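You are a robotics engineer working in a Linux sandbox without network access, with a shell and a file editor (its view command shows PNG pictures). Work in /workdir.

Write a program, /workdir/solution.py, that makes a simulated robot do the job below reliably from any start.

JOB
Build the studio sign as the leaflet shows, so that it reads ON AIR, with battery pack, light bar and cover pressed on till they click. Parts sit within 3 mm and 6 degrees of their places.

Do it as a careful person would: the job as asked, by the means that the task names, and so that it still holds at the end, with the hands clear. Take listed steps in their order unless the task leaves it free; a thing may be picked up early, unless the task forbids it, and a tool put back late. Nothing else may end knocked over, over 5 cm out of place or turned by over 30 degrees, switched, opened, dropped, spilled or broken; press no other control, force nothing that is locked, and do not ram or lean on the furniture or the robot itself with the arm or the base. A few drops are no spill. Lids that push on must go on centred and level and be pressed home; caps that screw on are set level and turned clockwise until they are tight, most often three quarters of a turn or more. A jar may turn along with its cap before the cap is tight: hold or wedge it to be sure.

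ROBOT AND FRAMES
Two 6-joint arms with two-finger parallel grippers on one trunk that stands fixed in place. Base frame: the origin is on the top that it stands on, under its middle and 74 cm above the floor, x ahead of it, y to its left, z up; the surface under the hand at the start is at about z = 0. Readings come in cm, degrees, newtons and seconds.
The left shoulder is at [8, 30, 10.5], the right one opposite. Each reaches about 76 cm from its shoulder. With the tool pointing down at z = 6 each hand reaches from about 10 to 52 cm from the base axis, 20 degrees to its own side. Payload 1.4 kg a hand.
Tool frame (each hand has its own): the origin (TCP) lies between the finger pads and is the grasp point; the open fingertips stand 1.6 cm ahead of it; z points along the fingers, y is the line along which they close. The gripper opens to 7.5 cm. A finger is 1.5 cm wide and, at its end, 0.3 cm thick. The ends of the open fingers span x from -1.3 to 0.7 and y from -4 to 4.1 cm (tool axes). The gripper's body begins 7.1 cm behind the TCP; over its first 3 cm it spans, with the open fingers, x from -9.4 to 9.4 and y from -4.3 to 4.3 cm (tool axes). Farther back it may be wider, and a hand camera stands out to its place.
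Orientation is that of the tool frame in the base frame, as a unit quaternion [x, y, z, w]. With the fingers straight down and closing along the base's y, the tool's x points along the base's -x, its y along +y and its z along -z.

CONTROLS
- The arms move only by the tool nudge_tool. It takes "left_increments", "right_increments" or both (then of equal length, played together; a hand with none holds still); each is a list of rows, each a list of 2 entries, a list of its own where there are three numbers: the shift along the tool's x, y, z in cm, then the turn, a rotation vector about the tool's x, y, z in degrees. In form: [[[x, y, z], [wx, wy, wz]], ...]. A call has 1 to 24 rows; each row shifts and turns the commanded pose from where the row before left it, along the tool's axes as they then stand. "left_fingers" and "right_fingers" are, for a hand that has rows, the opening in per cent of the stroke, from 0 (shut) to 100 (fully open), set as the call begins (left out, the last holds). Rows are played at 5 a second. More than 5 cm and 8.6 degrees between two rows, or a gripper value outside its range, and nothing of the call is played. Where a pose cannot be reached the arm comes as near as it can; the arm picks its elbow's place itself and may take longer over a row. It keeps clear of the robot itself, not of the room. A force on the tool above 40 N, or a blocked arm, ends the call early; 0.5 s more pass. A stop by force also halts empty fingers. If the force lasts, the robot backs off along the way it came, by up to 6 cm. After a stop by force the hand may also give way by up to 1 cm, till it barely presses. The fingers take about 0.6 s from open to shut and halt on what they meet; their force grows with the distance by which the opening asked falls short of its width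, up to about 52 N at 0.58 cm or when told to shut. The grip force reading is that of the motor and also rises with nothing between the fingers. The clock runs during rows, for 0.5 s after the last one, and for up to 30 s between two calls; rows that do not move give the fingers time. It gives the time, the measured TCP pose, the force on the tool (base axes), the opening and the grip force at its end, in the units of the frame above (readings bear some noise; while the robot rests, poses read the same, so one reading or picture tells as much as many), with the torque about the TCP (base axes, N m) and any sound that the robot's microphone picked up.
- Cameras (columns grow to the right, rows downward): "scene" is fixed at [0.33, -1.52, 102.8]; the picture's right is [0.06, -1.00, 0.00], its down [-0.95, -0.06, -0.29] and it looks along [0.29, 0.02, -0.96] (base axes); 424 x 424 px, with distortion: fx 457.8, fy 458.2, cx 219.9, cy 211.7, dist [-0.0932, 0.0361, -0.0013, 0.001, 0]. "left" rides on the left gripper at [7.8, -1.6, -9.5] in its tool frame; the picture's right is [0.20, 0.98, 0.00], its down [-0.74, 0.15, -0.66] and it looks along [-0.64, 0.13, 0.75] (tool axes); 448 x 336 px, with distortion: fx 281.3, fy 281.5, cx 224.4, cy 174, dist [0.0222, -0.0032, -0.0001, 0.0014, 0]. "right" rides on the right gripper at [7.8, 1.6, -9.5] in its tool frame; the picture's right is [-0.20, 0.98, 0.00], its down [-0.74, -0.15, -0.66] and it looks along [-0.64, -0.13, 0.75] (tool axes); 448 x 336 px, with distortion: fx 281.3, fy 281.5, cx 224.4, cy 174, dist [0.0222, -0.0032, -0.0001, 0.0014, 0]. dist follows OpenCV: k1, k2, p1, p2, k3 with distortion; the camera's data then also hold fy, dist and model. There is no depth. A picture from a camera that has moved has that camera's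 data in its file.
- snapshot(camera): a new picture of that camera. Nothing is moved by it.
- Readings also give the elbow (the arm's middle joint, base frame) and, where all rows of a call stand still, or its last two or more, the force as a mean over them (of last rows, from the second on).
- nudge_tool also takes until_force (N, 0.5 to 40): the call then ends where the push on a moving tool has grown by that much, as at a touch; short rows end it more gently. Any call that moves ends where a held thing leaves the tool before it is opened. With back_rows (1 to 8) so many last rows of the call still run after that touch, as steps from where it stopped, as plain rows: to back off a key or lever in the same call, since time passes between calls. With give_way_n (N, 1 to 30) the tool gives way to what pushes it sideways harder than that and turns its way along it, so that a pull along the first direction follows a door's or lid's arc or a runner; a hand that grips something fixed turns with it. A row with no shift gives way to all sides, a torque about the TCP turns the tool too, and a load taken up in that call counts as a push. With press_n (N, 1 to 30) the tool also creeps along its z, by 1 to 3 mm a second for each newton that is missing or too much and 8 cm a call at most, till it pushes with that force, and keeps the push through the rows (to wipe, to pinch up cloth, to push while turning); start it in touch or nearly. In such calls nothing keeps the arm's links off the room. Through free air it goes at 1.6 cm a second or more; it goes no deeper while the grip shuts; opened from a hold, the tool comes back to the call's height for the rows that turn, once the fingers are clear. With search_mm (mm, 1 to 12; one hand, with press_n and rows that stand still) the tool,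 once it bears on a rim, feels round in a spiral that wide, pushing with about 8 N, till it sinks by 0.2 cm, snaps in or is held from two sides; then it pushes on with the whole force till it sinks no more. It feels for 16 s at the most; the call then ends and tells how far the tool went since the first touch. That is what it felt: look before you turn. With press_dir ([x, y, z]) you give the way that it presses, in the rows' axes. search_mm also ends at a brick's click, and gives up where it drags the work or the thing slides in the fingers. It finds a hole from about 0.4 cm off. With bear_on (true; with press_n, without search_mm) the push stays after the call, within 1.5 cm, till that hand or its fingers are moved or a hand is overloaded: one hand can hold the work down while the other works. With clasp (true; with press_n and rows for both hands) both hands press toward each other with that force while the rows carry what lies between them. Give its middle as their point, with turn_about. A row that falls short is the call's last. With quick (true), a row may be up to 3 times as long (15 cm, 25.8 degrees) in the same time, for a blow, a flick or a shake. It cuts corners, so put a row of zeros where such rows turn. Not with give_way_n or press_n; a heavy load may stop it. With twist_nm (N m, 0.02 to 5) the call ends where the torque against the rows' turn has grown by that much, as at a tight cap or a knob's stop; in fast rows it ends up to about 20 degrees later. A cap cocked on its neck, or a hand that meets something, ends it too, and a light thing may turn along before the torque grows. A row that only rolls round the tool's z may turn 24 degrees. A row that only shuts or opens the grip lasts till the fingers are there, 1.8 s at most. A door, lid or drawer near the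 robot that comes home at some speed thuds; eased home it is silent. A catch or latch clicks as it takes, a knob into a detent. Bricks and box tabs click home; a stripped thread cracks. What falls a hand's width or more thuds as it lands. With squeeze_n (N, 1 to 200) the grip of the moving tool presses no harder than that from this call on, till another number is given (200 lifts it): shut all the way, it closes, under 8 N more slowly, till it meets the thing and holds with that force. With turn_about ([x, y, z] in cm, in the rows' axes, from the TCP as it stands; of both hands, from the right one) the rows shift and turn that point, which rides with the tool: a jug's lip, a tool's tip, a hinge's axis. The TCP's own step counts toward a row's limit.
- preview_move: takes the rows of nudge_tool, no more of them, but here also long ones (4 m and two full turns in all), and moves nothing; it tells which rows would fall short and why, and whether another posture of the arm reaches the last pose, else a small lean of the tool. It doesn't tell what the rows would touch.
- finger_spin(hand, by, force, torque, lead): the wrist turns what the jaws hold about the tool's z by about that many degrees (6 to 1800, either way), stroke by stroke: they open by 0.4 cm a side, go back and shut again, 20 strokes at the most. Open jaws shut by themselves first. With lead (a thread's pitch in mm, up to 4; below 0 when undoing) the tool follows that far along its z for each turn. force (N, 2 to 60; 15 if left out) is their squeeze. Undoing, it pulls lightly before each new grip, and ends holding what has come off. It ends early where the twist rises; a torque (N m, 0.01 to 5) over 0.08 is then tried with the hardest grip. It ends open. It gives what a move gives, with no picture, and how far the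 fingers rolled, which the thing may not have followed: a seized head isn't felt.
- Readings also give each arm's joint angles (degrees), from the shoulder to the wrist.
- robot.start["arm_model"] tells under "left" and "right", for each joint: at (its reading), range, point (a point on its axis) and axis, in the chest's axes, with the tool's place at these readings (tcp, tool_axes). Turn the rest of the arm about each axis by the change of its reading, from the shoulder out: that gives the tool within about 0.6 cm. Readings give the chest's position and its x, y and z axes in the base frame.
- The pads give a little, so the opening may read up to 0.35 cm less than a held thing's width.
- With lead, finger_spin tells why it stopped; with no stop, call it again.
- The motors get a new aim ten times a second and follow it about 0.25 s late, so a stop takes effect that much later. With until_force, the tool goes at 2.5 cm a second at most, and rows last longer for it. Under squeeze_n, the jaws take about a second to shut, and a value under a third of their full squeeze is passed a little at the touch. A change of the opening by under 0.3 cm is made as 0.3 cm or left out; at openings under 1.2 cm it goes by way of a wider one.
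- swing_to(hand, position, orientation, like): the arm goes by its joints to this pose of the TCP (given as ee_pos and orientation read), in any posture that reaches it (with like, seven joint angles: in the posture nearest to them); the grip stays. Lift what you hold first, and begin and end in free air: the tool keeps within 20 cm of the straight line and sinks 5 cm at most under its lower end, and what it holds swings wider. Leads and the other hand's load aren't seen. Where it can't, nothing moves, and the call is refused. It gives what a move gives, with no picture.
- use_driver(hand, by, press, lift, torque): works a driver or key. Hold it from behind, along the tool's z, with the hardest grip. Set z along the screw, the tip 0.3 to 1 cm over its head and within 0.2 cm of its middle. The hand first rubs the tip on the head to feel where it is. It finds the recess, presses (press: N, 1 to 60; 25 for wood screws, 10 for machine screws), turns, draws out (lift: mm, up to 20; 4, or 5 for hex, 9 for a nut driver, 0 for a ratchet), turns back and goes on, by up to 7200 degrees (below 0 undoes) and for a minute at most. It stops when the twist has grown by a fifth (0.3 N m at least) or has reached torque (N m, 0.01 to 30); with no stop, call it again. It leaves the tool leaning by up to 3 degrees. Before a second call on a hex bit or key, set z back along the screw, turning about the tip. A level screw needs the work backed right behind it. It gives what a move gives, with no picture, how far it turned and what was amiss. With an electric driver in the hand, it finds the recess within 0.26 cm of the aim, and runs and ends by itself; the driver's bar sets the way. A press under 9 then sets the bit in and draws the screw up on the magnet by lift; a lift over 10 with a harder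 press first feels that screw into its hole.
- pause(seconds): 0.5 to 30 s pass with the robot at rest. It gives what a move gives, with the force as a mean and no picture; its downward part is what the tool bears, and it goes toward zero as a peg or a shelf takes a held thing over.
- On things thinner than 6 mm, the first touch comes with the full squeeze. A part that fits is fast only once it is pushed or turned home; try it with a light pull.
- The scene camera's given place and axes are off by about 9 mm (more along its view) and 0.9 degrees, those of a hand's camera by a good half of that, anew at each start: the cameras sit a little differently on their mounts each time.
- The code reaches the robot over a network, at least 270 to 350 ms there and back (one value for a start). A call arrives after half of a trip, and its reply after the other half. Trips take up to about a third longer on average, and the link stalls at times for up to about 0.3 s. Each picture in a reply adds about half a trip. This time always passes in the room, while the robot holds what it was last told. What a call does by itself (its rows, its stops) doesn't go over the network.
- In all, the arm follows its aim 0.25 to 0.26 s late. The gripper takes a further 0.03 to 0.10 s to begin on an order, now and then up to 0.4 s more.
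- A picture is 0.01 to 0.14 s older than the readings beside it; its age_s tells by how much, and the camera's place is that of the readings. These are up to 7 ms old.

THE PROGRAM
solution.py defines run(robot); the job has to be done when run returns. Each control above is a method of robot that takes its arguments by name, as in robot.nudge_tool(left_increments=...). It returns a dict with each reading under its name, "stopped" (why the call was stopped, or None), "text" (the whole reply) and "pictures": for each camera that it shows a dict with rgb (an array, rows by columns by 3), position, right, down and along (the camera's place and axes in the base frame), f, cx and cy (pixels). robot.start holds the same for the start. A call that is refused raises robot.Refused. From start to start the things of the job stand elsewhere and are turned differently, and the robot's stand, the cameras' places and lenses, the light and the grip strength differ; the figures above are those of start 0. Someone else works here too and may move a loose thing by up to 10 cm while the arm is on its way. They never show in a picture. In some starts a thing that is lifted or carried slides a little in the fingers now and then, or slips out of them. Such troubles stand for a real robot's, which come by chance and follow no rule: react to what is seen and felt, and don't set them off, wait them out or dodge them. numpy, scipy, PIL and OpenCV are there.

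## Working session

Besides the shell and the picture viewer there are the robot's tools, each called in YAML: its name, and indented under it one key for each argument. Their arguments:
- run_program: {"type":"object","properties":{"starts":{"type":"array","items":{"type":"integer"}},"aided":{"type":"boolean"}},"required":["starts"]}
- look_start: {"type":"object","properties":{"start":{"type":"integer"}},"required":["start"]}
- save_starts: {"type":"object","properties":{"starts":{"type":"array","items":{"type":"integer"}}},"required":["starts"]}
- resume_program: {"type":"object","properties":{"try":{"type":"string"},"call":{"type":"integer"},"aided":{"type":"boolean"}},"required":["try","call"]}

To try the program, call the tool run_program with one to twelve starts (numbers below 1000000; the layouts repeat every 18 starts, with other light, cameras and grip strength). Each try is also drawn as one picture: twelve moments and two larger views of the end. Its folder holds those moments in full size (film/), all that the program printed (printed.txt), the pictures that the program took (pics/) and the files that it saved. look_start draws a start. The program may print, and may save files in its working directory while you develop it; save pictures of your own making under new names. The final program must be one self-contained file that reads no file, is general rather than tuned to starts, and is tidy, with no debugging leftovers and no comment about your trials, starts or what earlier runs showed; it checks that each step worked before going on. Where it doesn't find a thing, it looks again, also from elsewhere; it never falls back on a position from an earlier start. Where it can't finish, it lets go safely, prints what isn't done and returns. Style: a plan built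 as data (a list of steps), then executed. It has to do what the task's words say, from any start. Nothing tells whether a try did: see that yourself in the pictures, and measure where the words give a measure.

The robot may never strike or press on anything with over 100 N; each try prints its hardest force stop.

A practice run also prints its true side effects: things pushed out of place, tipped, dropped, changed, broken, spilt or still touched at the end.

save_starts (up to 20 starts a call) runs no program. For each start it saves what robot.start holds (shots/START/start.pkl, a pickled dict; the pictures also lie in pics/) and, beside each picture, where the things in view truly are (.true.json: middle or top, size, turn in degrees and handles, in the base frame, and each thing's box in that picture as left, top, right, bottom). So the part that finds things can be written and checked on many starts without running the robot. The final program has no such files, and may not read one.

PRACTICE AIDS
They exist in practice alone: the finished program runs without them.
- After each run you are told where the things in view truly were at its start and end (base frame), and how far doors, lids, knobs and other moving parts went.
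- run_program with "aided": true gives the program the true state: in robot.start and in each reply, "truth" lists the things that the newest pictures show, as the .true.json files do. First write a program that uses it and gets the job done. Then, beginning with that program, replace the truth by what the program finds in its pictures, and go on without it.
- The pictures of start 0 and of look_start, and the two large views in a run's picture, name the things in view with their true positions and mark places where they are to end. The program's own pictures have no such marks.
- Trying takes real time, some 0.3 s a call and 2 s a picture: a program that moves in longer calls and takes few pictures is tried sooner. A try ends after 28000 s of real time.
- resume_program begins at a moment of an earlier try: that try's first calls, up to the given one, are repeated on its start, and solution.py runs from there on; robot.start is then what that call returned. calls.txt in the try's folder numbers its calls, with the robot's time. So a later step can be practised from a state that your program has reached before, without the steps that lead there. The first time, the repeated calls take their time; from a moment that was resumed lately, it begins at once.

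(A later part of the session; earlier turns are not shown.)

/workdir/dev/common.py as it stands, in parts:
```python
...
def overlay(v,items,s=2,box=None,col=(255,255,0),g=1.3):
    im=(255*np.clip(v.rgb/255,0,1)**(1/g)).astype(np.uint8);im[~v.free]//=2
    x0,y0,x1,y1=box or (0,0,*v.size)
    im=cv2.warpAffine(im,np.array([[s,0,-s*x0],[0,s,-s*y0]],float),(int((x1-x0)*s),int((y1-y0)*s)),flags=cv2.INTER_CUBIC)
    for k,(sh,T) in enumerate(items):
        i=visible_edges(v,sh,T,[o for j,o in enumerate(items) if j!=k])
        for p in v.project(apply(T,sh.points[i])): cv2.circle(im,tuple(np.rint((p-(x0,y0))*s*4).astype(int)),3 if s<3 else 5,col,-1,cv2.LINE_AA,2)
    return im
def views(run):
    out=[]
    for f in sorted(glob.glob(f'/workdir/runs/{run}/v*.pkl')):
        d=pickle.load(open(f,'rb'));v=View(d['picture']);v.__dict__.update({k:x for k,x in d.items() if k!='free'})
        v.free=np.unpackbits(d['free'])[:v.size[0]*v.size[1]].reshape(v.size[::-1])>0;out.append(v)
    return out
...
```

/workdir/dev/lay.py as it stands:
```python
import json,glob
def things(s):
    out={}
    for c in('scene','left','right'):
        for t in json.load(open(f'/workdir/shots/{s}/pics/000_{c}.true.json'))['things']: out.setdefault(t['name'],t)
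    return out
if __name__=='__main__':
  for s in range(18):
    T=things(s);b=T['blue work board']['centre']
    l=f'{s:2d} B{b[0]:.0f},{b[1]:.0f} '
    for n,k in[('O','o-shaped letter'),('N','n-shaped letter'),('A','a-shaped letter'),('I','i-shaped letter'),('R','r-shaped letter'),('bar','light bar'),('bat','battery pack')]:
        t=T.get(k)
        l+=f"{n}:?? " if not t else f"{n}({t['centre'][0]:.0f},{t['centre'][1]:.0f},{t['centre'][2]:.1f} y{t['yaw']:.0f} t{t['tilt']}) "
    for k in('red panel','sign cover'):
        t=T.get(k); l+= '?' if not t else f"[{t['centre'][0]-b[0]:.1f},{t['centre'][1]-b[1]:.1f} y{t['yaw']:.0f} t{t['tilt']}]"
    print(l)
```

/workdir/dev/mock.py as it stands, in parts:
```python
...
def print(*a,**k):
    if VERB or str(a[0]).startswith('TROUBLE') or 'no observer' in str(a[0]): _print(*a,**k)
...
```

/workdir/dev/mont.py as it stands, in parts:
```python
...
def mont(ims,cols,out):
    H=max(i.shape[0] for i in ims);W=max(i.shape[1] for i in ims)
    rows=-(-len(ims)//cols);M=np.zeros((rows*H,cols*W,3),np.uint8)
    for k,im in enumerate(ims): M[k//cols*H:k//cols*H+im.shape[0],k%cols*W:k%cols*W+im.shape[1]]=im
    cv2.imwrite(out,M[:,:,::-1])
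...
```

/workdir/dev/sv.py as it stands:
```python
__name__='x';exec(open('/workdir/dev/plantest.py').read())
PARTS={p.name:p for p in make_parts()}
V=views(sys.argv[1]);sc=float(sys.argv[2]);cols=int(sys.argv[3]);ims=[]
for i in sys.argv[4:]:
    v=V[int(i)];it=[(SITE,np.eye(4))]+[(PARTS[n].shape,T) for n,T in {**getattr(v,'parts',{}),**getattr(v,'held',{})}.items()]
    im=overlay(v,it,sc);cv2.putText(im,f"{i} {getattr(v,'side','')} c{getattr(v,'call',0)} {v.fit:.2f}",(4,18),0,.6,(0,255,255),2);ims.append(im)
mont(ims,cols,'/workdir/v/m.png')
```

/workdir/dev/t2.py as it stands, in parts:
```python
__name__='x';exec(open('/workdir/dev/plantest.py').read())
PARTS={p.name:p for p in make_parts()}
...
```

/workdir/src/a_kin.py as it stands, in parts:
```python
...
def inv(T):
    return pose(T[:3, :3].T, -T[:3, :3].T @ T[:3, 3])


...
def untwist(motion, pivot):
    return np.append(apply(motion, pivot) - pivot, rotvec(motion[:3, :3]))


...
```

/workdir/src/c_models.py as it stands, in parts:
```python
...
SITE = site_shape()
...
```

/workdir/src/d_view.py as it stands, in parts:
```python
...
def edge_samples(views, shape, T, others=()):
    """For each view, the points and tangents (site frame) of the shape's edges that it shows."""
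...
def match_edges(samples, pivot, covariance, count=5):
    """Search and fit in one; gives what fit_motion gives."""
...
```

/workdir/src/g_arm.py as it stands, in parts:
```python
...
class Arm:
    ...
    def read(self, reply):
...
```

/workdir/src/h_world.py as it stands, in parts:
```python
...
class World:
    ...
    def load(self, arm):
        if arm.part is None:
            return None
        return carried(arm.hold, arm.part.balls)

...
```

```bash
cd /workdir && for s in 1 6; do echo "#### $s"; cut -c1-150 runs/018_start$s/log.txt; done
```

```text
#### 1
mount 0.9428002363800569
mount 0.8977027314582036
cal 0.77
cal 0.73
cal 0.81
cal 0.78
== battery pack
  pick fit 0.85 [ 0.12 -0.3  -0.1  -0.07 -0.09 -0.4 ]
  closed 2.6 2.54 [-0.17 -0.16  0.01  0.33  0.07 -2.37]
battery pack right seat 1.4 [ 0.   -0.5  -0.87] 73.3
  hold 0.87 fit 0.75 [ 0.09 -0.    0.02  0.03 -0.4   0.07] truth [ 0.    0.02 -0.05] 90.0 1
checkpoint pack 41
  hold 0.87 fit 0.75 [ 0.03  0.01 -0.03 -0.08  0.03 -0.03] truth [ 0.07  0.04 -0.05] 90.0 2
   dip 0 aim [ 0. -0.  0.] [-0.13  0.07  1.11  0.52  0.13 -0.17] Fz 7.7
     5 [-0.22  0.06  1.02  0.48  0.41 -0.14] Fz 8.2
     10 [-0.33  0.09  0.93  0.58  0.72 -0.11] Fz 13.3
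     truth [-0.18  0.    1.  ] 90.0 1 height 0.96
   dip 1 aim [ 0. -0.  0.] [-0.04 -0.    0.82  0.36 -0.01 -0.05] Fz 4.8
     5 [-0.05 -0.    0.64  0.37  0.02 -0.06] Fz 7.3
     10 [-0.19  0.06  0.32  0.4   0.42  0.03] Fz 11.9
     truth [0.03 0.   0.4 ] 90.0 1 height 0.34
    ! 53  ['heard: snap']
   press 15 True [0.5, 0.7, 17.4]
  result True [0.03 0.   0.  ] 90.0 0 seen 0.88 [ 0.11  0.15 -0.07  0.97 -0.65  0.37]
== light bar
  pick fit 0.75 [ 0.04  0.02 -0.05  0.11 -0.1   0.03]
  closed 1.4 1.3 [-0.3  -0.09 -0.49  0.49  0.19  0.36]
light bar right seat 5.1 [-0.26  0.   -0.97] 127.0
  hold 0.90 fit 0.70 [ 0.04  0.05 -0.34 -0.45  0.99 -0.16] truth [ 0.07  0.11 -0.14] -90.0 2
checkpoint bar 69
  hold 0.90 fit 0.77 [-0.03 -0.01  0.03 -0.15 -0.51 -0.09] truth [ 0.08  0.14 -0.14] -90.0 3
   dip 0 aim [0. 0. 0.] [ 0.05  0.02  0.97 -0.22 -0.29 -0.11] Fz 4.0
     5 [ 0.04 -0.    0.77 -0.36 -0.18 -0.11] Fz 9.6
     10 [-0.01  0.    0.7  -0.33 -0.05 -0.08] Fz 15.3
     truth [0.02 0.3  0.5 ] -90.0 3 height 0.75
   dip 1 aim [ 0.02 -0.    0.12] [ 0.06  0.11  0.69 -0.06 -0.13  0.44] Fz 5.3
     5 [ 0.05  0.12  0.69 -0.05 -0.11  0.44] Fz 8.9
     10 [0.01 0.16 0.66 0.08 0.01 0.39] Fz 13.8
     truth [0.02 0.4  0.5 ] -90.0 3 height 0.67
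   dip 2 aim [ 0.03 -0.01  0.07] [ 0.03 -0.11  0.77 -0.63 -0.16  0.06] Fz 5.1
     5 [ 0.03 -0.09  0.76 -0.58 -0.15  0.07] Fz 9.3
     10 [ 0.01 -0.08  0.7  -0.55 -0.07  0.09] Fz 14.1
     truth [0.02 0.2  0.5 ] -90.0 3 height 0.80
  hold 0.90 fit 0.86 [-0.11 -0.04  0.26  0.53 -3.05 -0.  ] truth [ 0.07  0.06 -0.03] -90.0 3
   dip 3 aim [-0.03  0.    0.02] [-0.12 -0.09  1.05  0.21 -0.17 -0.26] Fz 4.2
     5 [-0.13  0.    0.26  0.11  0.21  0.08] Fz 2.4
     truth [0.02 0.   0.2 ] -90.0 1 height 0.28
   press 15 False [1.7, 2.1, 16.8]
    ! 93  ['heard: snap']
   press 21 True [-0.2, -1.0, 22.0]
  result True [ 0.02  0.   -0.  ] -90.0 0 seen 0.93 [-0.    0.01 -0.03  0.08  0.17 -0.02]
== red panel
  locate red panel [0.73 0.73 0.72 0.72]
  pick fit 0.65 [-0.16  0.06 -0.05  0.41  0.23 -0.18]
  closed 0.4 0.32 [ 0.   -0.01  0.04 -0.19 -0.04 -0.1 ]
red panel right seat 1.9 [ 0.5   0.   -0.87] 210.9
  hold 0.68 fit 0.78 [-0.17 -0.07  0.02  0.13  0.02 -0.51] truth [-0.03  0.03 -0.11] 90.0 2
checkpoint panel 115
  hold 0.67 fit 0.84 [ 0.03 -0.09  0.07  0.46 -0.1  -0.06] truth [-0.01  0.04 -0.1 ] 90.0 1
   dip 0 aim [0. 0. 0.] [-0.12 -0.24  8.72  0.71 -0.67 -0.24] Fz 8.1
  hold 0.66 fit 0.84 [ 0.01 -0.05 -0.02  0.2   0.1   0.01] truth [-0.11  0.1  -0.02] 90.0 1
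     truth [-0.08 -0.1   8.75] 90.0 1 height 8.92
  hold 0.67 fit 0.84 [ 0.04 -0.    0.01  0.    0.27  0.05] truth [-0.13  0.05  0.  ] 90.0 1
   dip 1 aim [0. 0. 0.] [-0.11  0.07  8.75  0.87 -0.52  0.39] Fz 8.6
  hold 0.69 fit 0.85 [ 0.08  0.   -0.02  0.09  0.35  0.23] truth [-0.07  0.09 -0.04] 90.0 1
     truth [-0.18  0.2   8.65] 90.0 1 height 8.82
  hold 0.68 fit 0.84 [ 0.04 -0.04 -0.02  0.12  0.24 -0.12] truth [-0.15  0.13  0.03] 90.0 1
   dip 2 aim [0. 0. 0.] [ 0.03  0.12  8.7   0.78  0.1  -0.34] Fz 7.9
  hold 0.67 fit 0.85 [ 0.02  0.01 -0.01 -0.21  0.11 -0.17] truth [-0.16  0.17 -0.01] 90.0 1
     truth [-0.18  0.4   8.65] 90.0 1 height 8.83
  hold 0.67 fit 0.86 [ 0.04 -0.02  0.03  0.14  0.11  0.1 ] truth [-0.07  0.11 -0.03] 90.0 1
   dip 3 aim [0. 0. 0.] [ 0.02 -0.07  8.72  0.78 -0.54 -0.14] Fz 8.9
  hold 0.68 fit 0.85 [-0.01 -0.01 -0.03  0.01 -0.01 -0.  ] truth [-0.14  0.12 -0.02] 90.0 1
     truth [-0.18  0.2   8.75] 90.0 1 height 8.98
  hold 0.66 fit 0.87 [ 0.03 -0.02 -0.01  0.04  0.06 -0.01] truth [-0.16  0.14  0.02] 90.0 1
   dip 4 aim [ 0.03 -0.01  0.06] [ 0.03 -0.    8.76  0.82 -0.35  0.02] Fz 8.4
  hold 0.66 fit 0.83 [-0.01 -0.    0.01 -0.    0.11  0.06] truth [-0.17  0.16  0.  ] 90.0 1
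     truth [-0.28  0.3   8.75] 90.0 1 height 8.92
  hold 0.67 fit 0.83 [ 0.01 -0.01 -0.01  0.02  0.14  0.06] truth [-0.2   0.13  0.01] 90.0 1
   dip 5 aim [ 0.03 -0.01  0.06] [-0.02  0.05  8.78  0.74 -0.52  0.31] Fz 8.5
  hold 0.67 fit 0.84 [ 0.02  0.   -0.   -0.06 -0.03  0.04] truth [-0.15  0.18 -0.  ] 90.0 1
     truth [-0.18  0.3   8.75] 90.0 1 height 8.94
  hold 0.68 fit 0.86 [ 0.01 -0.02  0.01 -0.02  0.07 -0.11] truth [-0.21  0.12  0.03] 90.0 1
   dip 6 aim [ 0.02 -0.07  0.02] [ 0.03  0.05  8.73  0.72 -0.56  0.54] Fz 8.6
  hold 0.65 fit 0.82 [ 0.08 -0.02  0.25 -0.09 -0.21 -0.25] truth [-0.1   0.12 -0.03] 91.0 1
     truth [-0.08  0.3   8.45] 91.0 1 height 8.70
  hold 0.64 fit 0.86 [-0.01  0.04 -0.27 -0.09  0.39  0.31] truth [-0.21  0.18 -0.  ] 90.0 1
   dip 7 aim [ 0.02 -0.07  0.02] [ 0.13 -0.09  8.76  0.66 -0.81 -0.29] Fz 8.4
  hold 0.69 fit 0.84 [-0.06  0.    0.   -0.03 -0.2   0.09] truth [-0.15  0.15 -0.01] 90.0 1
     truth [-0.08  0.2   8.75] 90.0 1 height 8.97
  hold 0.66 fit 0.86 [ 0.03 -0.01 -0.02  0.03  0.11  0.02] truth [-0.17  0.2   0.05] 90.0 1
   dip 8 aim [-0.03 -0.06  0.11] [-0.08 -0.07  8.76  1.01 -0.55  0.1 ] Fz 9.0
  hold 0.67 fit 0.83 [-0.01 -0.01  0.01  0.03  0.16  0.05] truth [-0.22  0.2  -0.03] 90.0 1
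     truth [-0.38  0.3   8.75] 90.0 1 height 9.00
  hold 0.67 fit 0.85 [ 0.02  0.01 -0.02 -0.07  0.13  0.07] truth [-0.24  0.14  0.02] 90.0 1
   dip 9 aim [ 0.02 -0.07  0.02] [-0.   -0.05  8.74  0.73 -0.33  0.21] Fz 8.2
  hold 0.67 fit 0.82 [-0.01 -0.    0.01 -0.02 -0.06  0.05] truth [-0.25  0.15 -0.01] 90.0 1
     truth [-0.18  0.2   8.75] 90.0 1 height 8.96
  hold 0.67 fit 0.87 [ 0.03 -0.01 -0.01 -0.03  0.09 -0.03] truth [-0.2   0.13  0.05] 90.0 1
   dip 10 aim [ 0.02 -0.07  0.02] [-0.03 -0.2   8.76  0.8  -0.56  0.05] Fz 7.9
  hold 0.66 fit 0.83 [ 0.   -0.   -0.   -0.05 -0.    0.03] truth [-0.25  0.2  -0.  ] 90.0 1
     truth [-0.38  0.1   8.75] 90.0 1 height 8.94
  hold 0.66 fit 0.87 [-0.04 -0.01  0.03  0.07  0.16  0.07] truth [-0.21  0.12 -0.02] 90.0 1
   dip 11 aim [ 0.04 -0.07  0.09] [-0.03 -0.03  8.71  0.71 -0.55  0.07] Fz 9.3
  hold 0.66 fit 0.84 [-0.01  0.02  0.02  0.02  0.07  0.26] truth [-0.22  0.15  0.  ] 91.0 1
     truth [-0.38  0.3   8.75] 91.0 1 height 8.93
  hold 0.67 fit 0.86 [ 0.01 -0.01 -0.    0.02  0.15 -0.03] truth [-0.2  0.1 -0. ] 91.0 1
   dip 12 aim [ 0.04 -0.07  0.09] [ 0.21  0.15  8.42  0.74 -0.33  0.1 ] Fz 5.9
  hold 0.66 fit 0.84 [ 0.    0.02 -0.01 -0.18 -0.21 -0.04] truth [-0.18  0.08  0.02] 91.0 1
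     truth [0.02 0.3  8.45] 91.0 1 height 8.65
  hold 0.64 fit 0.87 [ 0.03 -0.   -0.02  0.    0.17  0.  ] truth [-0.23  0.09 -0.  ] 90.0 1
   dip 13 aim [ 0.04 -0.07  0.09] [-0.03 -0.28  8.82  0.98 -0.83  0.01] Fz 9.0
  hold 0.67 fit 0.85 [ 0.07 -0.   -0.06 -0.07  0.08 -0.05] truth [-0.2   0.16 -0.02] 90.0 1
     truth [-0.28 -0.1   8.75] 90.0 1 height 8.96
  hold 0.68 fit 0.87 [-0.02 -0.01  0.06  0.08  0.14  0.11] truth [-0.24  0.09  0.06] 90.0 1
TROUBLE the red panel does not go into its place
red panel right set down 7.9 [ 0.5   0.   -0.87] 341.4
  hold  fit 0.00 [0. 0. 0. 0. 0. 0.] truth [-0.66  0.19 -0.02] 81.0 1
  down [ 0.11  0.07  0.16  0.28 -0.1  -0.33]
  locate: belief vs truth [-7.25  1.18  0.09 13.65 74.71 -0.09]
  locate red panel [0.74 0.74 0.58 0.58]
TROUBLE no way to take the red panel to its place
#### 6
mount 0.9515026242558003
mount 0.8579527310775052
cal 0.86
cal 0.72
cal 0.75
== battery pack
  pick fit 0.80 [ 0.02  0.13 -0.17 -0.35 -0.1   0.48]
  closed 3.2 3.13 [-0.06  0.03  0.21 -0.34 -0.02 -0.13]
battery pack right seat 1.5 [ 0.  0. -1.] 68.2
  hold 0.79 fit 0.78 [-0.03  0.01  0.01 -0.03 -0.21 -0.07] truth [-0.02  0.07  0.14] -90.0 1
checkpoint pack 37
  hold 0.81 fit 0.80 [-0.   -0.02 -0.01  0.03 -0.15 -0.11] truth [0.   0.06 0.15] -90.0 0
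   dip 0 aim [0. 0. 0.] [-0.2  -0.04  0.9  -0.06  0.13  0.35] Fz 5.9
     5 [-0.21 -0.04  0.88 -0.06  0.17  0.35] Fz 9.5
     10 [-0.22 -0.12  0.82 -0.07  0.32  0.38] Fz 14.8
     truth [-0.27  0.    1.  ] -90.0 1 height 0.82
   dip 1 aim [0. 0. 0.] [ 0.02  0.03  0.68 -0.33  0.02 -0.01] Fz 3.7
     5 [ 0.04 -0.    0.51 -0.45  0.16 -0.01] Fz 8.5
     10 [ 0.03 -0.04  0.27 -0.57  0.34 -0.01] Fz 12.7
     truth [0.03 0.   0.4 ] -90.0 1 height 0.29
    ! 49  ['heard: snap']
   press 15 True [-2.5, -0.4, 17.0]
  result True [0.03 0.   0.  ] -90.0 1 seen 0.82 [-0.    0.1   0.01  0.95  1.18 -0.39]
== light bar
  led -0.067249484
  led -0.067249484
  locate light bar [0.83 0.83 0.37 0.37]
  pick fit 0.84 [ 0.22 -0.16 -0.21 -0.29  0.13  0.41]
  closed 2.2 2.06 [-0.28 -0.41 -0.09 -0.89  0.92  1.67]
light bar left hand over 11.7 [-0.5  -0.87  0.  ] 144.1
  hold 0.74 fit 0.83 [ 0.01  0.01 -0.19  0.08 -0.62 -0.2 ] truth [0.26 0.1  0.  ] 57.0 51
  hand-over fit 0.70 [ 0.61  0.04 -0.15 -0.39 -1.56  0.87]
  hand-over fit 0.67 [ 0.55  0.14 -0.26 -0.69 -1.41  1.51]
  closed 1.4 1.3 [-0.13  0.16 -0.08 -0.77 -0.74  0.91]
light bar right seat 6.8 [ 0.26  0.   -0.97] 168.3
  hold 0.78 fit 0.86 [-0.26  0.01  0.07  0.1  -1.77 -0.32] truth [ 0.07  0.05 -0.02] -90.0 1
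checkpoint bar 87
  hold 0.77 fit 0.85 [-0.    0.01 -0.   -0.01  0.01 -0.08] truth [-0.01  0.08 -0.06] -90.0 1
   dip 0 aim [0. 0. 0.] [ 0.04  0.01  0.7   0.17 -0.33 -0.12] Fz 1.9
     5 [ 0.04  0.01  0.32  0.08 -0.05 -0.12] Fz 5.3
     truth [0.02 0.   0.2 ] -90.0 1 height 0.33
   press 15 False [1.3, 1.9, 16.3]
    ! 94  ['heard: snap']
   press 21 True [0.1, -1.1, 21.7]
  result True [ 0.02  0.   -0.  ] -90.0 0 seen 0.89 [ 0.02  0.11  0.12  0.31  0.52 -0.3 ]
== red panel
  locate red panel [0.74 0.74 0.69 0.68]
  pick fit 0.69 [-0.01  0.13 -0.05 -0.72  0.22  0.07]
  closed 0.4 0.35 [ 0.1   0.01  0.14  0.07  0.23 -1.3 ]
red panel right hand over 10.5 [-0.71  0.   -0.71] 220.8
  hold  fit 0.00 [ 0.  0. -0.  0.  0.  0.] truth [-0.12 -0.3  -0.01] 94.0 9
  hand-over fit 0.73 [-0.11 -0.   -0.15 -0.25 -0.42  0.39]
  closed 0.4 0.35 [ 0.08 -0.13  0.1   0.36 -0.12  0.89]
red panel left seat 5.3 [ 0.71  0.   -0.71] 254.3
  hold  fit 0.00 [0. 0. 0. 0. 0. 0.] truth [-0.02 -1.21 -0.08] 90.0 3
checkpoint panel 130
  hold  fit 0.00 [0. 0. 0. 0. 0. 0.] truth [ 0.04 -1.17 -0.03] 89.0 2
   dip 0 aim [ 0. -0.  0.] [ 0.18 -0.28  8.69 -1.19 -0.32  0.43] Fz 3.9
  hold  fit 0.00 [0. 0. 0. 0. 0. 0.] truth [ 0.06 -1.14 -0.07] 90.0 4
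     truth [ 0.32 -1.5   8.65] 90.0 4 height 8.96
  hold  fit 0.00 [0. 0. 0. 0. 0. 0.] truth [ 0.05 -1.18 -0.05] 90.0 4
   dip 1 aim [ 0. -0.  0.] [-0.15 -0.17  8.58 -1.44 -0.36 -0.5 ] Fz 4.4
  hold  fit 0.00 [0. 0. 0. 0. 0. 0.] truth [ 0.06 -1.22  0.02] 89.0 5
     truth [-0.08 -1.5   8.65] 89.0 5 height 8.93
  hold  fit 0.00 [0. 0. 0. 0. 0. 0.] truth [ 0.01 -1.15 -0.02] 90.0 3
   dip 2 aim [ 0. -0.  0.] [ 0.18 -0.1   8.64 -1.27 -1.03  0.24] Fz 4.7
  hold  fit 0.00 [0. 0. 0. 0. 0. 0.] truth [ 0.05 -1.23 -0.02] 90.0 4
     truth [ 0.32 -1.4   8.65] 90.0 4 height 8.93
  hold  fit 0.00 [0. 0. 0. 0. 0. 0.] truth [-0.02 -1.17 -0.02] 90.0 3
   dip 3 aim [ 0. -0.  0.] [-0.02 -0.02  8.57 -1.36 -0.17 -0.3 ] Fz 4.3
  hold  fit 0.00 [0. 0. 0. 0. 0. 0.] truth [ 0.03 -1.19  0.03] 90.0 4
     truth [ 0.02 -1.3   8.65] 90.0 4 height 8.90
  hold  fit 0.00 [0. 0. 0. 0. 0. 0.] truth [-0.02 -1.21 -0.09] 90.0 3
   dip 4 aim [ 0. -0.  0.] [-0.01 -0.06  8.63 -1.31 -0.4  -0.11] Fz 4.8
  hold  fit 0.00 [0. 0. 0. 0. 0. 0.] truth [ 0.03 -1.2   0.01] 90.0 4
     truth [ 0.02 -1.4   8.65] 90.0 4 height 8.91
  hold  fit 0.00 [0. 0. 0. 0. 0. 0.] truth [ 0.03 -1.13 -0.02] 90.0 3
   dip 5 aim [ 0. -0.  0.] [ 0.    0.12  8.6  -1.26 -0.5   0.31] Fz 5.0
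  hold  fit 0.00 [0. 0. 0. 0. 0. 0.] truth [ 0.07 -1.22  0.02] 90.0 4
     truth [ 0.12 -1.2   8.65] 90.0 4 height 8.89
  hold  fit 0.00 [0. 0. 0. 0. 0. 0.] truth [ 0.07 -1.18 -0.01] 90.0 3
   dip 6 aim [-0.03  0.02 -0.04] [ 0.06 -0.14  8.61 -1.24 -0.83 -0.27] Fz 5.5
  hold  fit 0.00 [0. 0. 0. 0. 0. 0.] truth [ 0.04 -1.18  0.01] 90.0 4
     truth [ 0.22 -1.4   8.65] 90.0 4 height 8.90
  hold  fit 0.00 [0. 0. 0. 0. 0. 0.] truth [ 0.07 -1.12 -0.03] 90.0 3
   dip 7 aim [-0.03  0.02 -0.04] [ 0.01  0.12  8.64 -1.07 -0.78  0.19] Fz 4.4
  hold  fit 0.00 [0. 0. 0. 0. 0. 0.] truth [ 0.   -1.23 -0.02] 90.0 4
     truth [ 0.12 -1.2   8.65] 90.0 4 height 8.89
  hold  fit 0.00 [0. 0. 0. 0. 0. 0.] truth [ 0.02 -1.19 -0.04] 90.0 3
   dip 8 aim [-0.03  0.02 -0.04] [-0.11  0.15  8.64 -0.93 -0.12 -0.18] Fz 4.2
  hold  fit 0.00 [0. 0. 0. 0. 0. 0.] truth [ 0.05 -1.15 -0.02] 90.0 4
     truth [-0.08 -1.1   8.65] 90.0 4 height 8.87
  hold  fit 0.00 [0. 0. 0. 0. 0. 0.] truth [ 0.01 -1.19 -0.01] 90.0 3
   dip 9 aim [-0.02  0.05 -0.02] [ 0.06  0.18  8.61 -1.   -1.    0.38] Fz 4.5
  hold  fit 0.00 [0. 0. 0. 0. 0. 0.] truth [ 0.05 -1.2   0.03] 90.0 4
     truth [ 0.22 -1.1   8.65] 90.0 4 height 8.83
  hold  fit 0.00 [0. 0. 0. 0. 0. 0.] truth [ 0.02 -1.23 -0.04] 90.0 3
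   dip 10 aim [-0.03  0.02 -0.04] [-0.4   0.01  8.3  -0.89  0.21 -0.76] Fz 3.2
  hold  fit 0.00 [0. 0. 0. 0. 0. 0.] truth [ 0.01 -1.16  0.06] 89.0 4
     truth [-0.38 -1.2   8.35] 89.0 4 height 8.47
  hold  fit 0.00 [0. 0. 0. 0. 0. 0.] truth [ 0.06 -1.24 -0.05] 90.0 3
   dip 11 aim [-0.03  0.02 -0.04] [ 0.39  0.13  8.   -0.35 -0.48  0.57] Fz 4.4
  hold  fit 0.00 [0. 0. 0. 0. 0. 0.] truth [ 0.03 -1.25  0.05] 91.0 4
     truth [ 0.52 -1.1   8.05] 91.0 4 height 8.06
   lower 5.5 [ 0.45 -0.83  7.44 -3.53 -1.19 -0.  ] Fz 4.8
TROUBLE the red panel sticks on its way down
red panel left seat 5.4 [ 0.71  0.   -0.71] 349.9
  hold  fit 0.00 [0. 0. 0. 0. 0. 0.] truth [ 0.07 -1.14  0.02] 90.0 3
checkpoint panel 196
  hold  fit 0.00 [0. 0. 0. 0. 0. 0.] truth [-0.01 -1.28  0.04] 90.0 3
   dip 0 aim [ 0. -0.  0.] [ 0.48 -0.07  7.93 -0.35 -0.35  0.39] Fz 4.3
  hold  fit 0.00 [0. 0. 0. 0. 0. 0.] truth [ 0.03 -1.26 -0.  ] 90.0 4
     truth [ 0.62 -1.3   7.95] 90.0 4 height 8.02
   lower 5.5 [ 0.49 -0.64  7.47 -3.19 -1.24  0.08] Fz 5.4
TROUBLE the red panel sticks on its way down
```

```bash
cd /workdir && grep -n "search_mm" dev/*.py | head; ls runs/018_start12/; python3 dev/sv.py 018_start12 1.2 3 0 1 2 3 4 5
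```

```text
dev/e3.py:27:    nd('search',[Z6]*3,press_n=12,search_mm=3)
dev/e7.py:38:        r=arm.nudge([STILL]*2,press_n=10,search_mm=3,press_dir=(arm.pose()[:3,:3].T@-Z).tolist());print('  search',r['text'][-400:],errors(arm,seat));wrench_log(arm)
calls.txt
cp_pack.pkl
film
film.png
log.txt
moves.txt
pics
printed.txt
solution.py
v000.pkl
v001.pkl
v002.pkl
v003.pkl
v004.pkl
v005.pkl
v006.pkl
v007.pkl
v008.pkl
v009.pkl
v010.pkl
v011.pkl
v012.pkl
v013.pkl
v014.pkl
```

View /workdir/v/m.png

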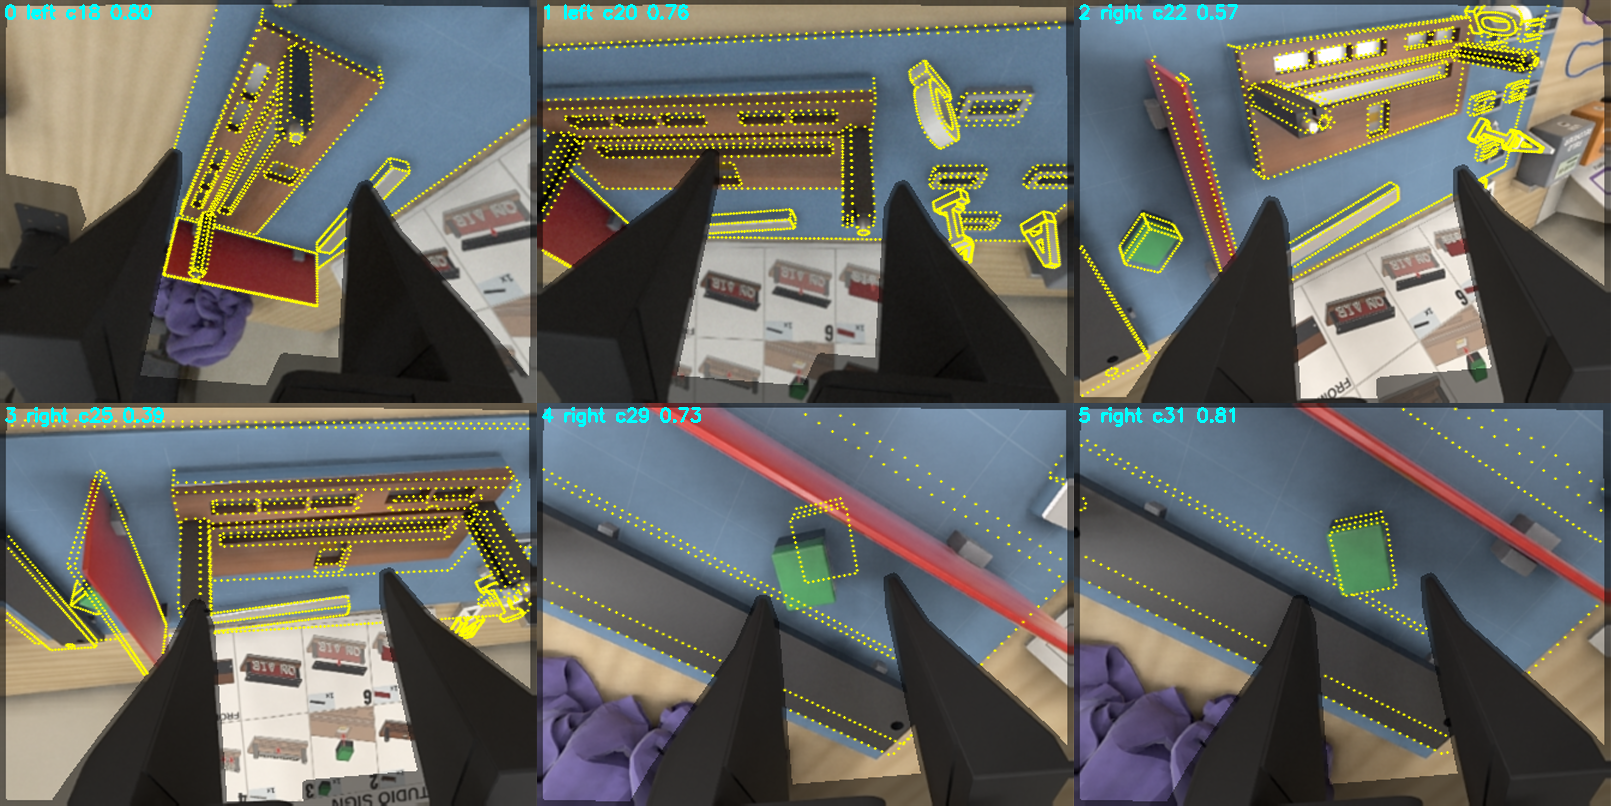

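```bash
cd /workdir && cat dev/plantest.py | head -12; cat > dev/t3.py <<'EOF'
__name__='x';exec(open('/workdir/dev/plantest.py').read())
V=views('018_start12');ims=[]
for i in (2,3):
    v=V[i];T0=v.T.copy()
    for rep in range(3):
        t=time.time()
        S=edge_samples([v],SITE,np.eye(4));pivot=np.array([-6,0,3.])
        m,_,_,fit=match_edges(S,pivot,np.diag([.7,.7,.7,1.5,1.5,1.5])**2,12)
        v.T=inv(m)@v.T;print(i,fit.mean(),len(fit),untwist(v.T@inv(T0),T0[:3,3]),time.time()-t)
    ims.append(overlay(v,[(SITE,np.eye(4))],1.8))
mont(ims,2,'/workdir/v/m.png')
EOF
python3 dev/t3.py
```

```text
exec(open('/workdir/dev/common.py').read())
from lay import things
NAMES={'battery pack':'battery pack','light bar':'light bar',**{'letter '+c:c.lower()+'-shaped letter' for c in 'ONRIA'},'red panel':'red panel','cover':'sign cover'}
def make_parts(): return [battery_pack(),light_bar()]+[letter(c) for c in 'ONRIA']+[red_panel(),sign_cover()]
def truth_poses(part,t,b):
    ce=np.array(t['centre'])-b
    if t['tilt']<45: Rs=[rot(Z,t['yaw']+k) for k in(0,180)]
    else: Rs=[rot(Z,t['yaw']+k)@rot(X,90+s*(t['tilt']-90))@rot(Z,m) for k in(0,180) for m in(0,180) for s in ((1,-1) if t['tilt']>92 else (1,))]
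    return [pose(R,ce)@shift(-part.middle) for R in Rs]
def surroundings(y): return [box((-.2,y-21.5,0),(15,y+21.5,30),pose(rot(Y,27),(16,0,0))),box((36,-150,0),(50,150,100)),box((7.3,37,0),(18,120,7.5)),box((14,52,0),(40,120,28)),box((-16,-62,0),(14,-37,15))]
if __name__=='__main__':
  class R: pass
2 0.6372114663884518 1194 [-0.15  1.25  0.65 -2.4   0.16 -0.52] 0.25603604316711426
2 0.792160573240897 1209 [-0.69  1.42  0.78 -2.93 -0.94 -0.65] 0.1762394905090332
2 0.7967114060435733 1208 [-0.71  1.43  0.77 -2.94 -0.97 -0.65] 0.1648244857788086
3 0.6760890032869143 977 [-0.9   0.19  0.23  1.52 -1.03 -1.64] 0.2484431266784668
3 0.7124252391389548 1000 [-0.91  0.23  0.09  1.43 -1.26 -1.7 ] 0.15417194366455078
3 0.7174162085624647 996 [-0.93  0.24  0.03  1.4  -1.37 -1.7 ] 0.17276835441589355
```

View /workdir/v/m.png

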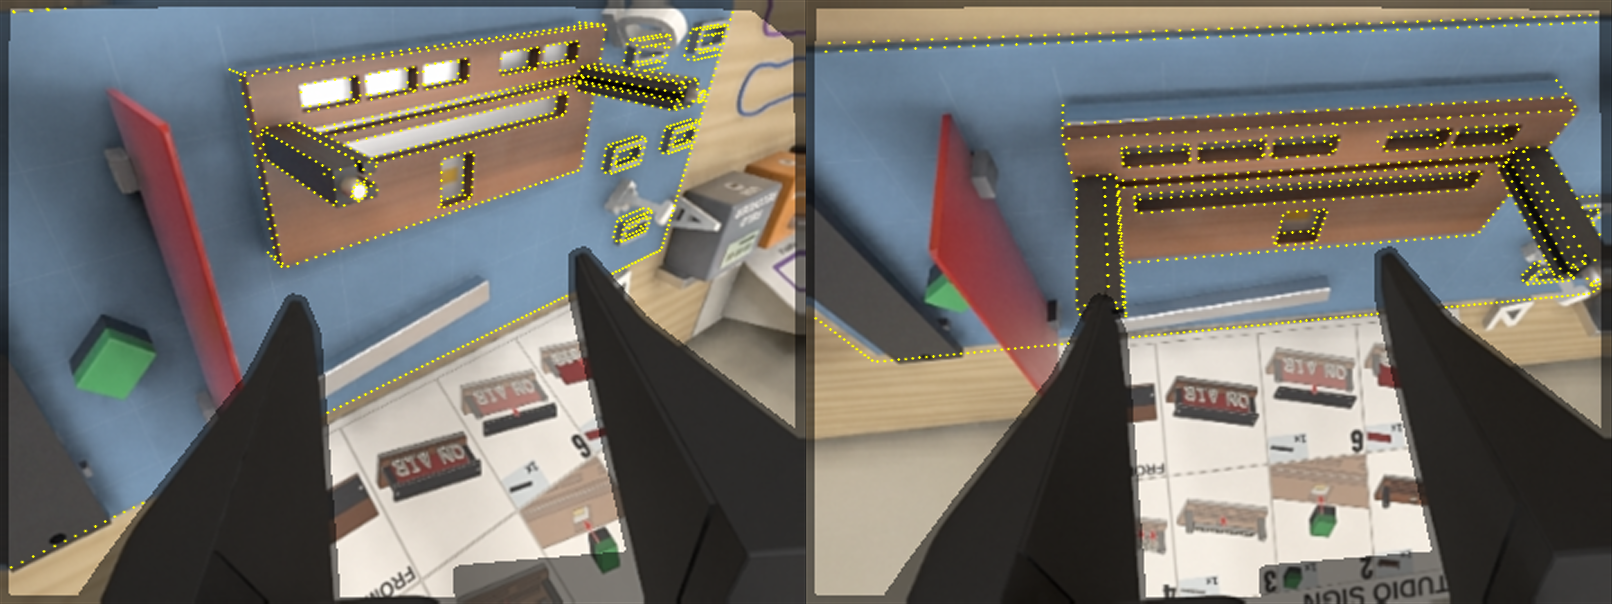

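```bash
cd /workdir && python3 - <<'EOF'
import pickle,glob,numpy as np
np.set_printoptions(precision=2,suppress=True,linewidth=200)
for f in sorted(glob.glob('runs/01[678]*/cp_*.pkl')):
    if 'pack' in f or 'battery' in f:
        s=pickle.load(open(f,'rb'))['cal']['state'];print(f[5:18],s[:3],s[3:9],s[15:21])
EOF
ls runs/01[3-8]*/v000.pkl; grep -n "match_edges\|fit_motion\|edge_samples" src/*.py
```

```text
017_start1/cp [0.08 0.73 1.06] [-0.08  0.02  0.64  1.68 -0.71  1.32] [-2.68 -0.49  0.75  4.04  0.4  -0.04]
017_start12/c [ 0.81 -0.22 -0.16] [-0.13 -0.06 -0.07  2.69  0.88 -3.53] [ 0.71 -0.13  0.27  2.16  3.56  4.95]
017_start3/cp [ 0.61 -1.44  0.09] [-0.22 -0.08  0.48  1.22 -0.24  0.35] [-1.49 -0.01  0.38  1.98 -0.83  1.09]
017_start6/cp [-0.08 -1.84 -1.28] [-1.3   0.74 -0.44  1.24  0.02  1.3 ] [ 1.78  0.18 -0.62 -2.    3.37  2.52]
018_start1/cp [0.28 0.85 1.55] [ 0.36  0.1   0.5   1.72 -0.66  1.31] [-2.3  -0.44  0.66  4.64  0.04  0.76]
018_start12/c [ 0.44 -0.26 -0.82] [-0.27  0.34 -0.09  2.09  1.1  -2.9 ] [-3.46  1.46 -0.6   2.66 -0.1  -0.61]
018_start3/cp [ 0.61 -0.62  0.38] [ 0.7   1.13 -0.72  0.89 -0.1   1.13] [-1.95 -0.98  1.27  2.13 -0.59  1.25]
018_start6/cp [-0.21 -1.78 -1.32] [-1.33  0.88 -1.06  1.54 -0.22  1.14] [ 1.65  0.26 -0.76 -2.09  3.43  2.47]
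runs/013_start1/v000.pkl
runs/013_start14/v000.pkl
runs/013_start3/v000.pkl
runs/013_start6/v000.pkl
runs/014_start1/v000.pkl
runs/014_start14/v000.pkl
runs/014_start3/v000.pkl
runs/014_start6/v000.pkl
runs/017_start1/v000.pkl
runs/017_start12/v000.pkl
runs/017_start3/v000.pkl
runs/017_start6/v000.pkl
runs/018_start1/v000.pkl
runs/018_start12/v000.pkl
runs/018_start3/v000.pkl
runs/018_start6/v000.pkl
src/d_view.py:136:def edge_samples(views, shape, T, others=()):
src/d_view.py:145:def fit_motion(samples, pivot, covariance, reaches, motion=np.eye(4)):
src/d_view.py:219:def match_edges(samples, pivot, covariance, count=5):
src/d_view.py:220:    """Search and fit in one; gives what fit_motion gives."""
src/d_view.py:229:    best = max((fit_motion(samples, pivot, covariance, reaches, start) for start in starts), key=merit)
src/d_view.py:230:    return max([best] + [fit_motion(samples, pivot, covariance, (3, 3, 2, 2), start)
src/e_hand.py:60:    motion, _, _, fit = match_edges([(view, *finger_outline(mount, opening)) for view, opening in shots], mount[:3, 3],
src/i_eyes.py:70:            motion, _, _, fit = match_edges(edge_samples([view], SITE, np.eye(4)), np.zeros(3), np.diag(spread) ** 2)
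src/i_eyes.py:105:        samples = edge_samples([view], SITE, np.eye(4), self.occluders()[1:])
src/i_eyes.py:108:            motion = match_edges(samples, pivot, spread)[0]
src/i_eyes.py:110:            _, points, tangents = edge_samples([view], SITE, np.eye(4), self.occluders()[1:])[0]
src/i_eyes.py:116:                _, H, g, _ = fit_motion([(view, points[sound], tangents[sound])], pivot, spread, (2, 2), motion)
src/i_eyes.py:124:        samples = edge_samples(views, part.shape, place, others)
src/i_eyes.py:127:        motion = match_edges(samples, pivot, covariance)[0]
src/i_eyes.py:129:                   for view, points, tangents in edge_samples(views, part.shape, motion @ place, others)]
src/i_eyes.py:130:        motion, _, _, fit = fit_motion(samples, pivot, covariance, (2, 2), motion)
```

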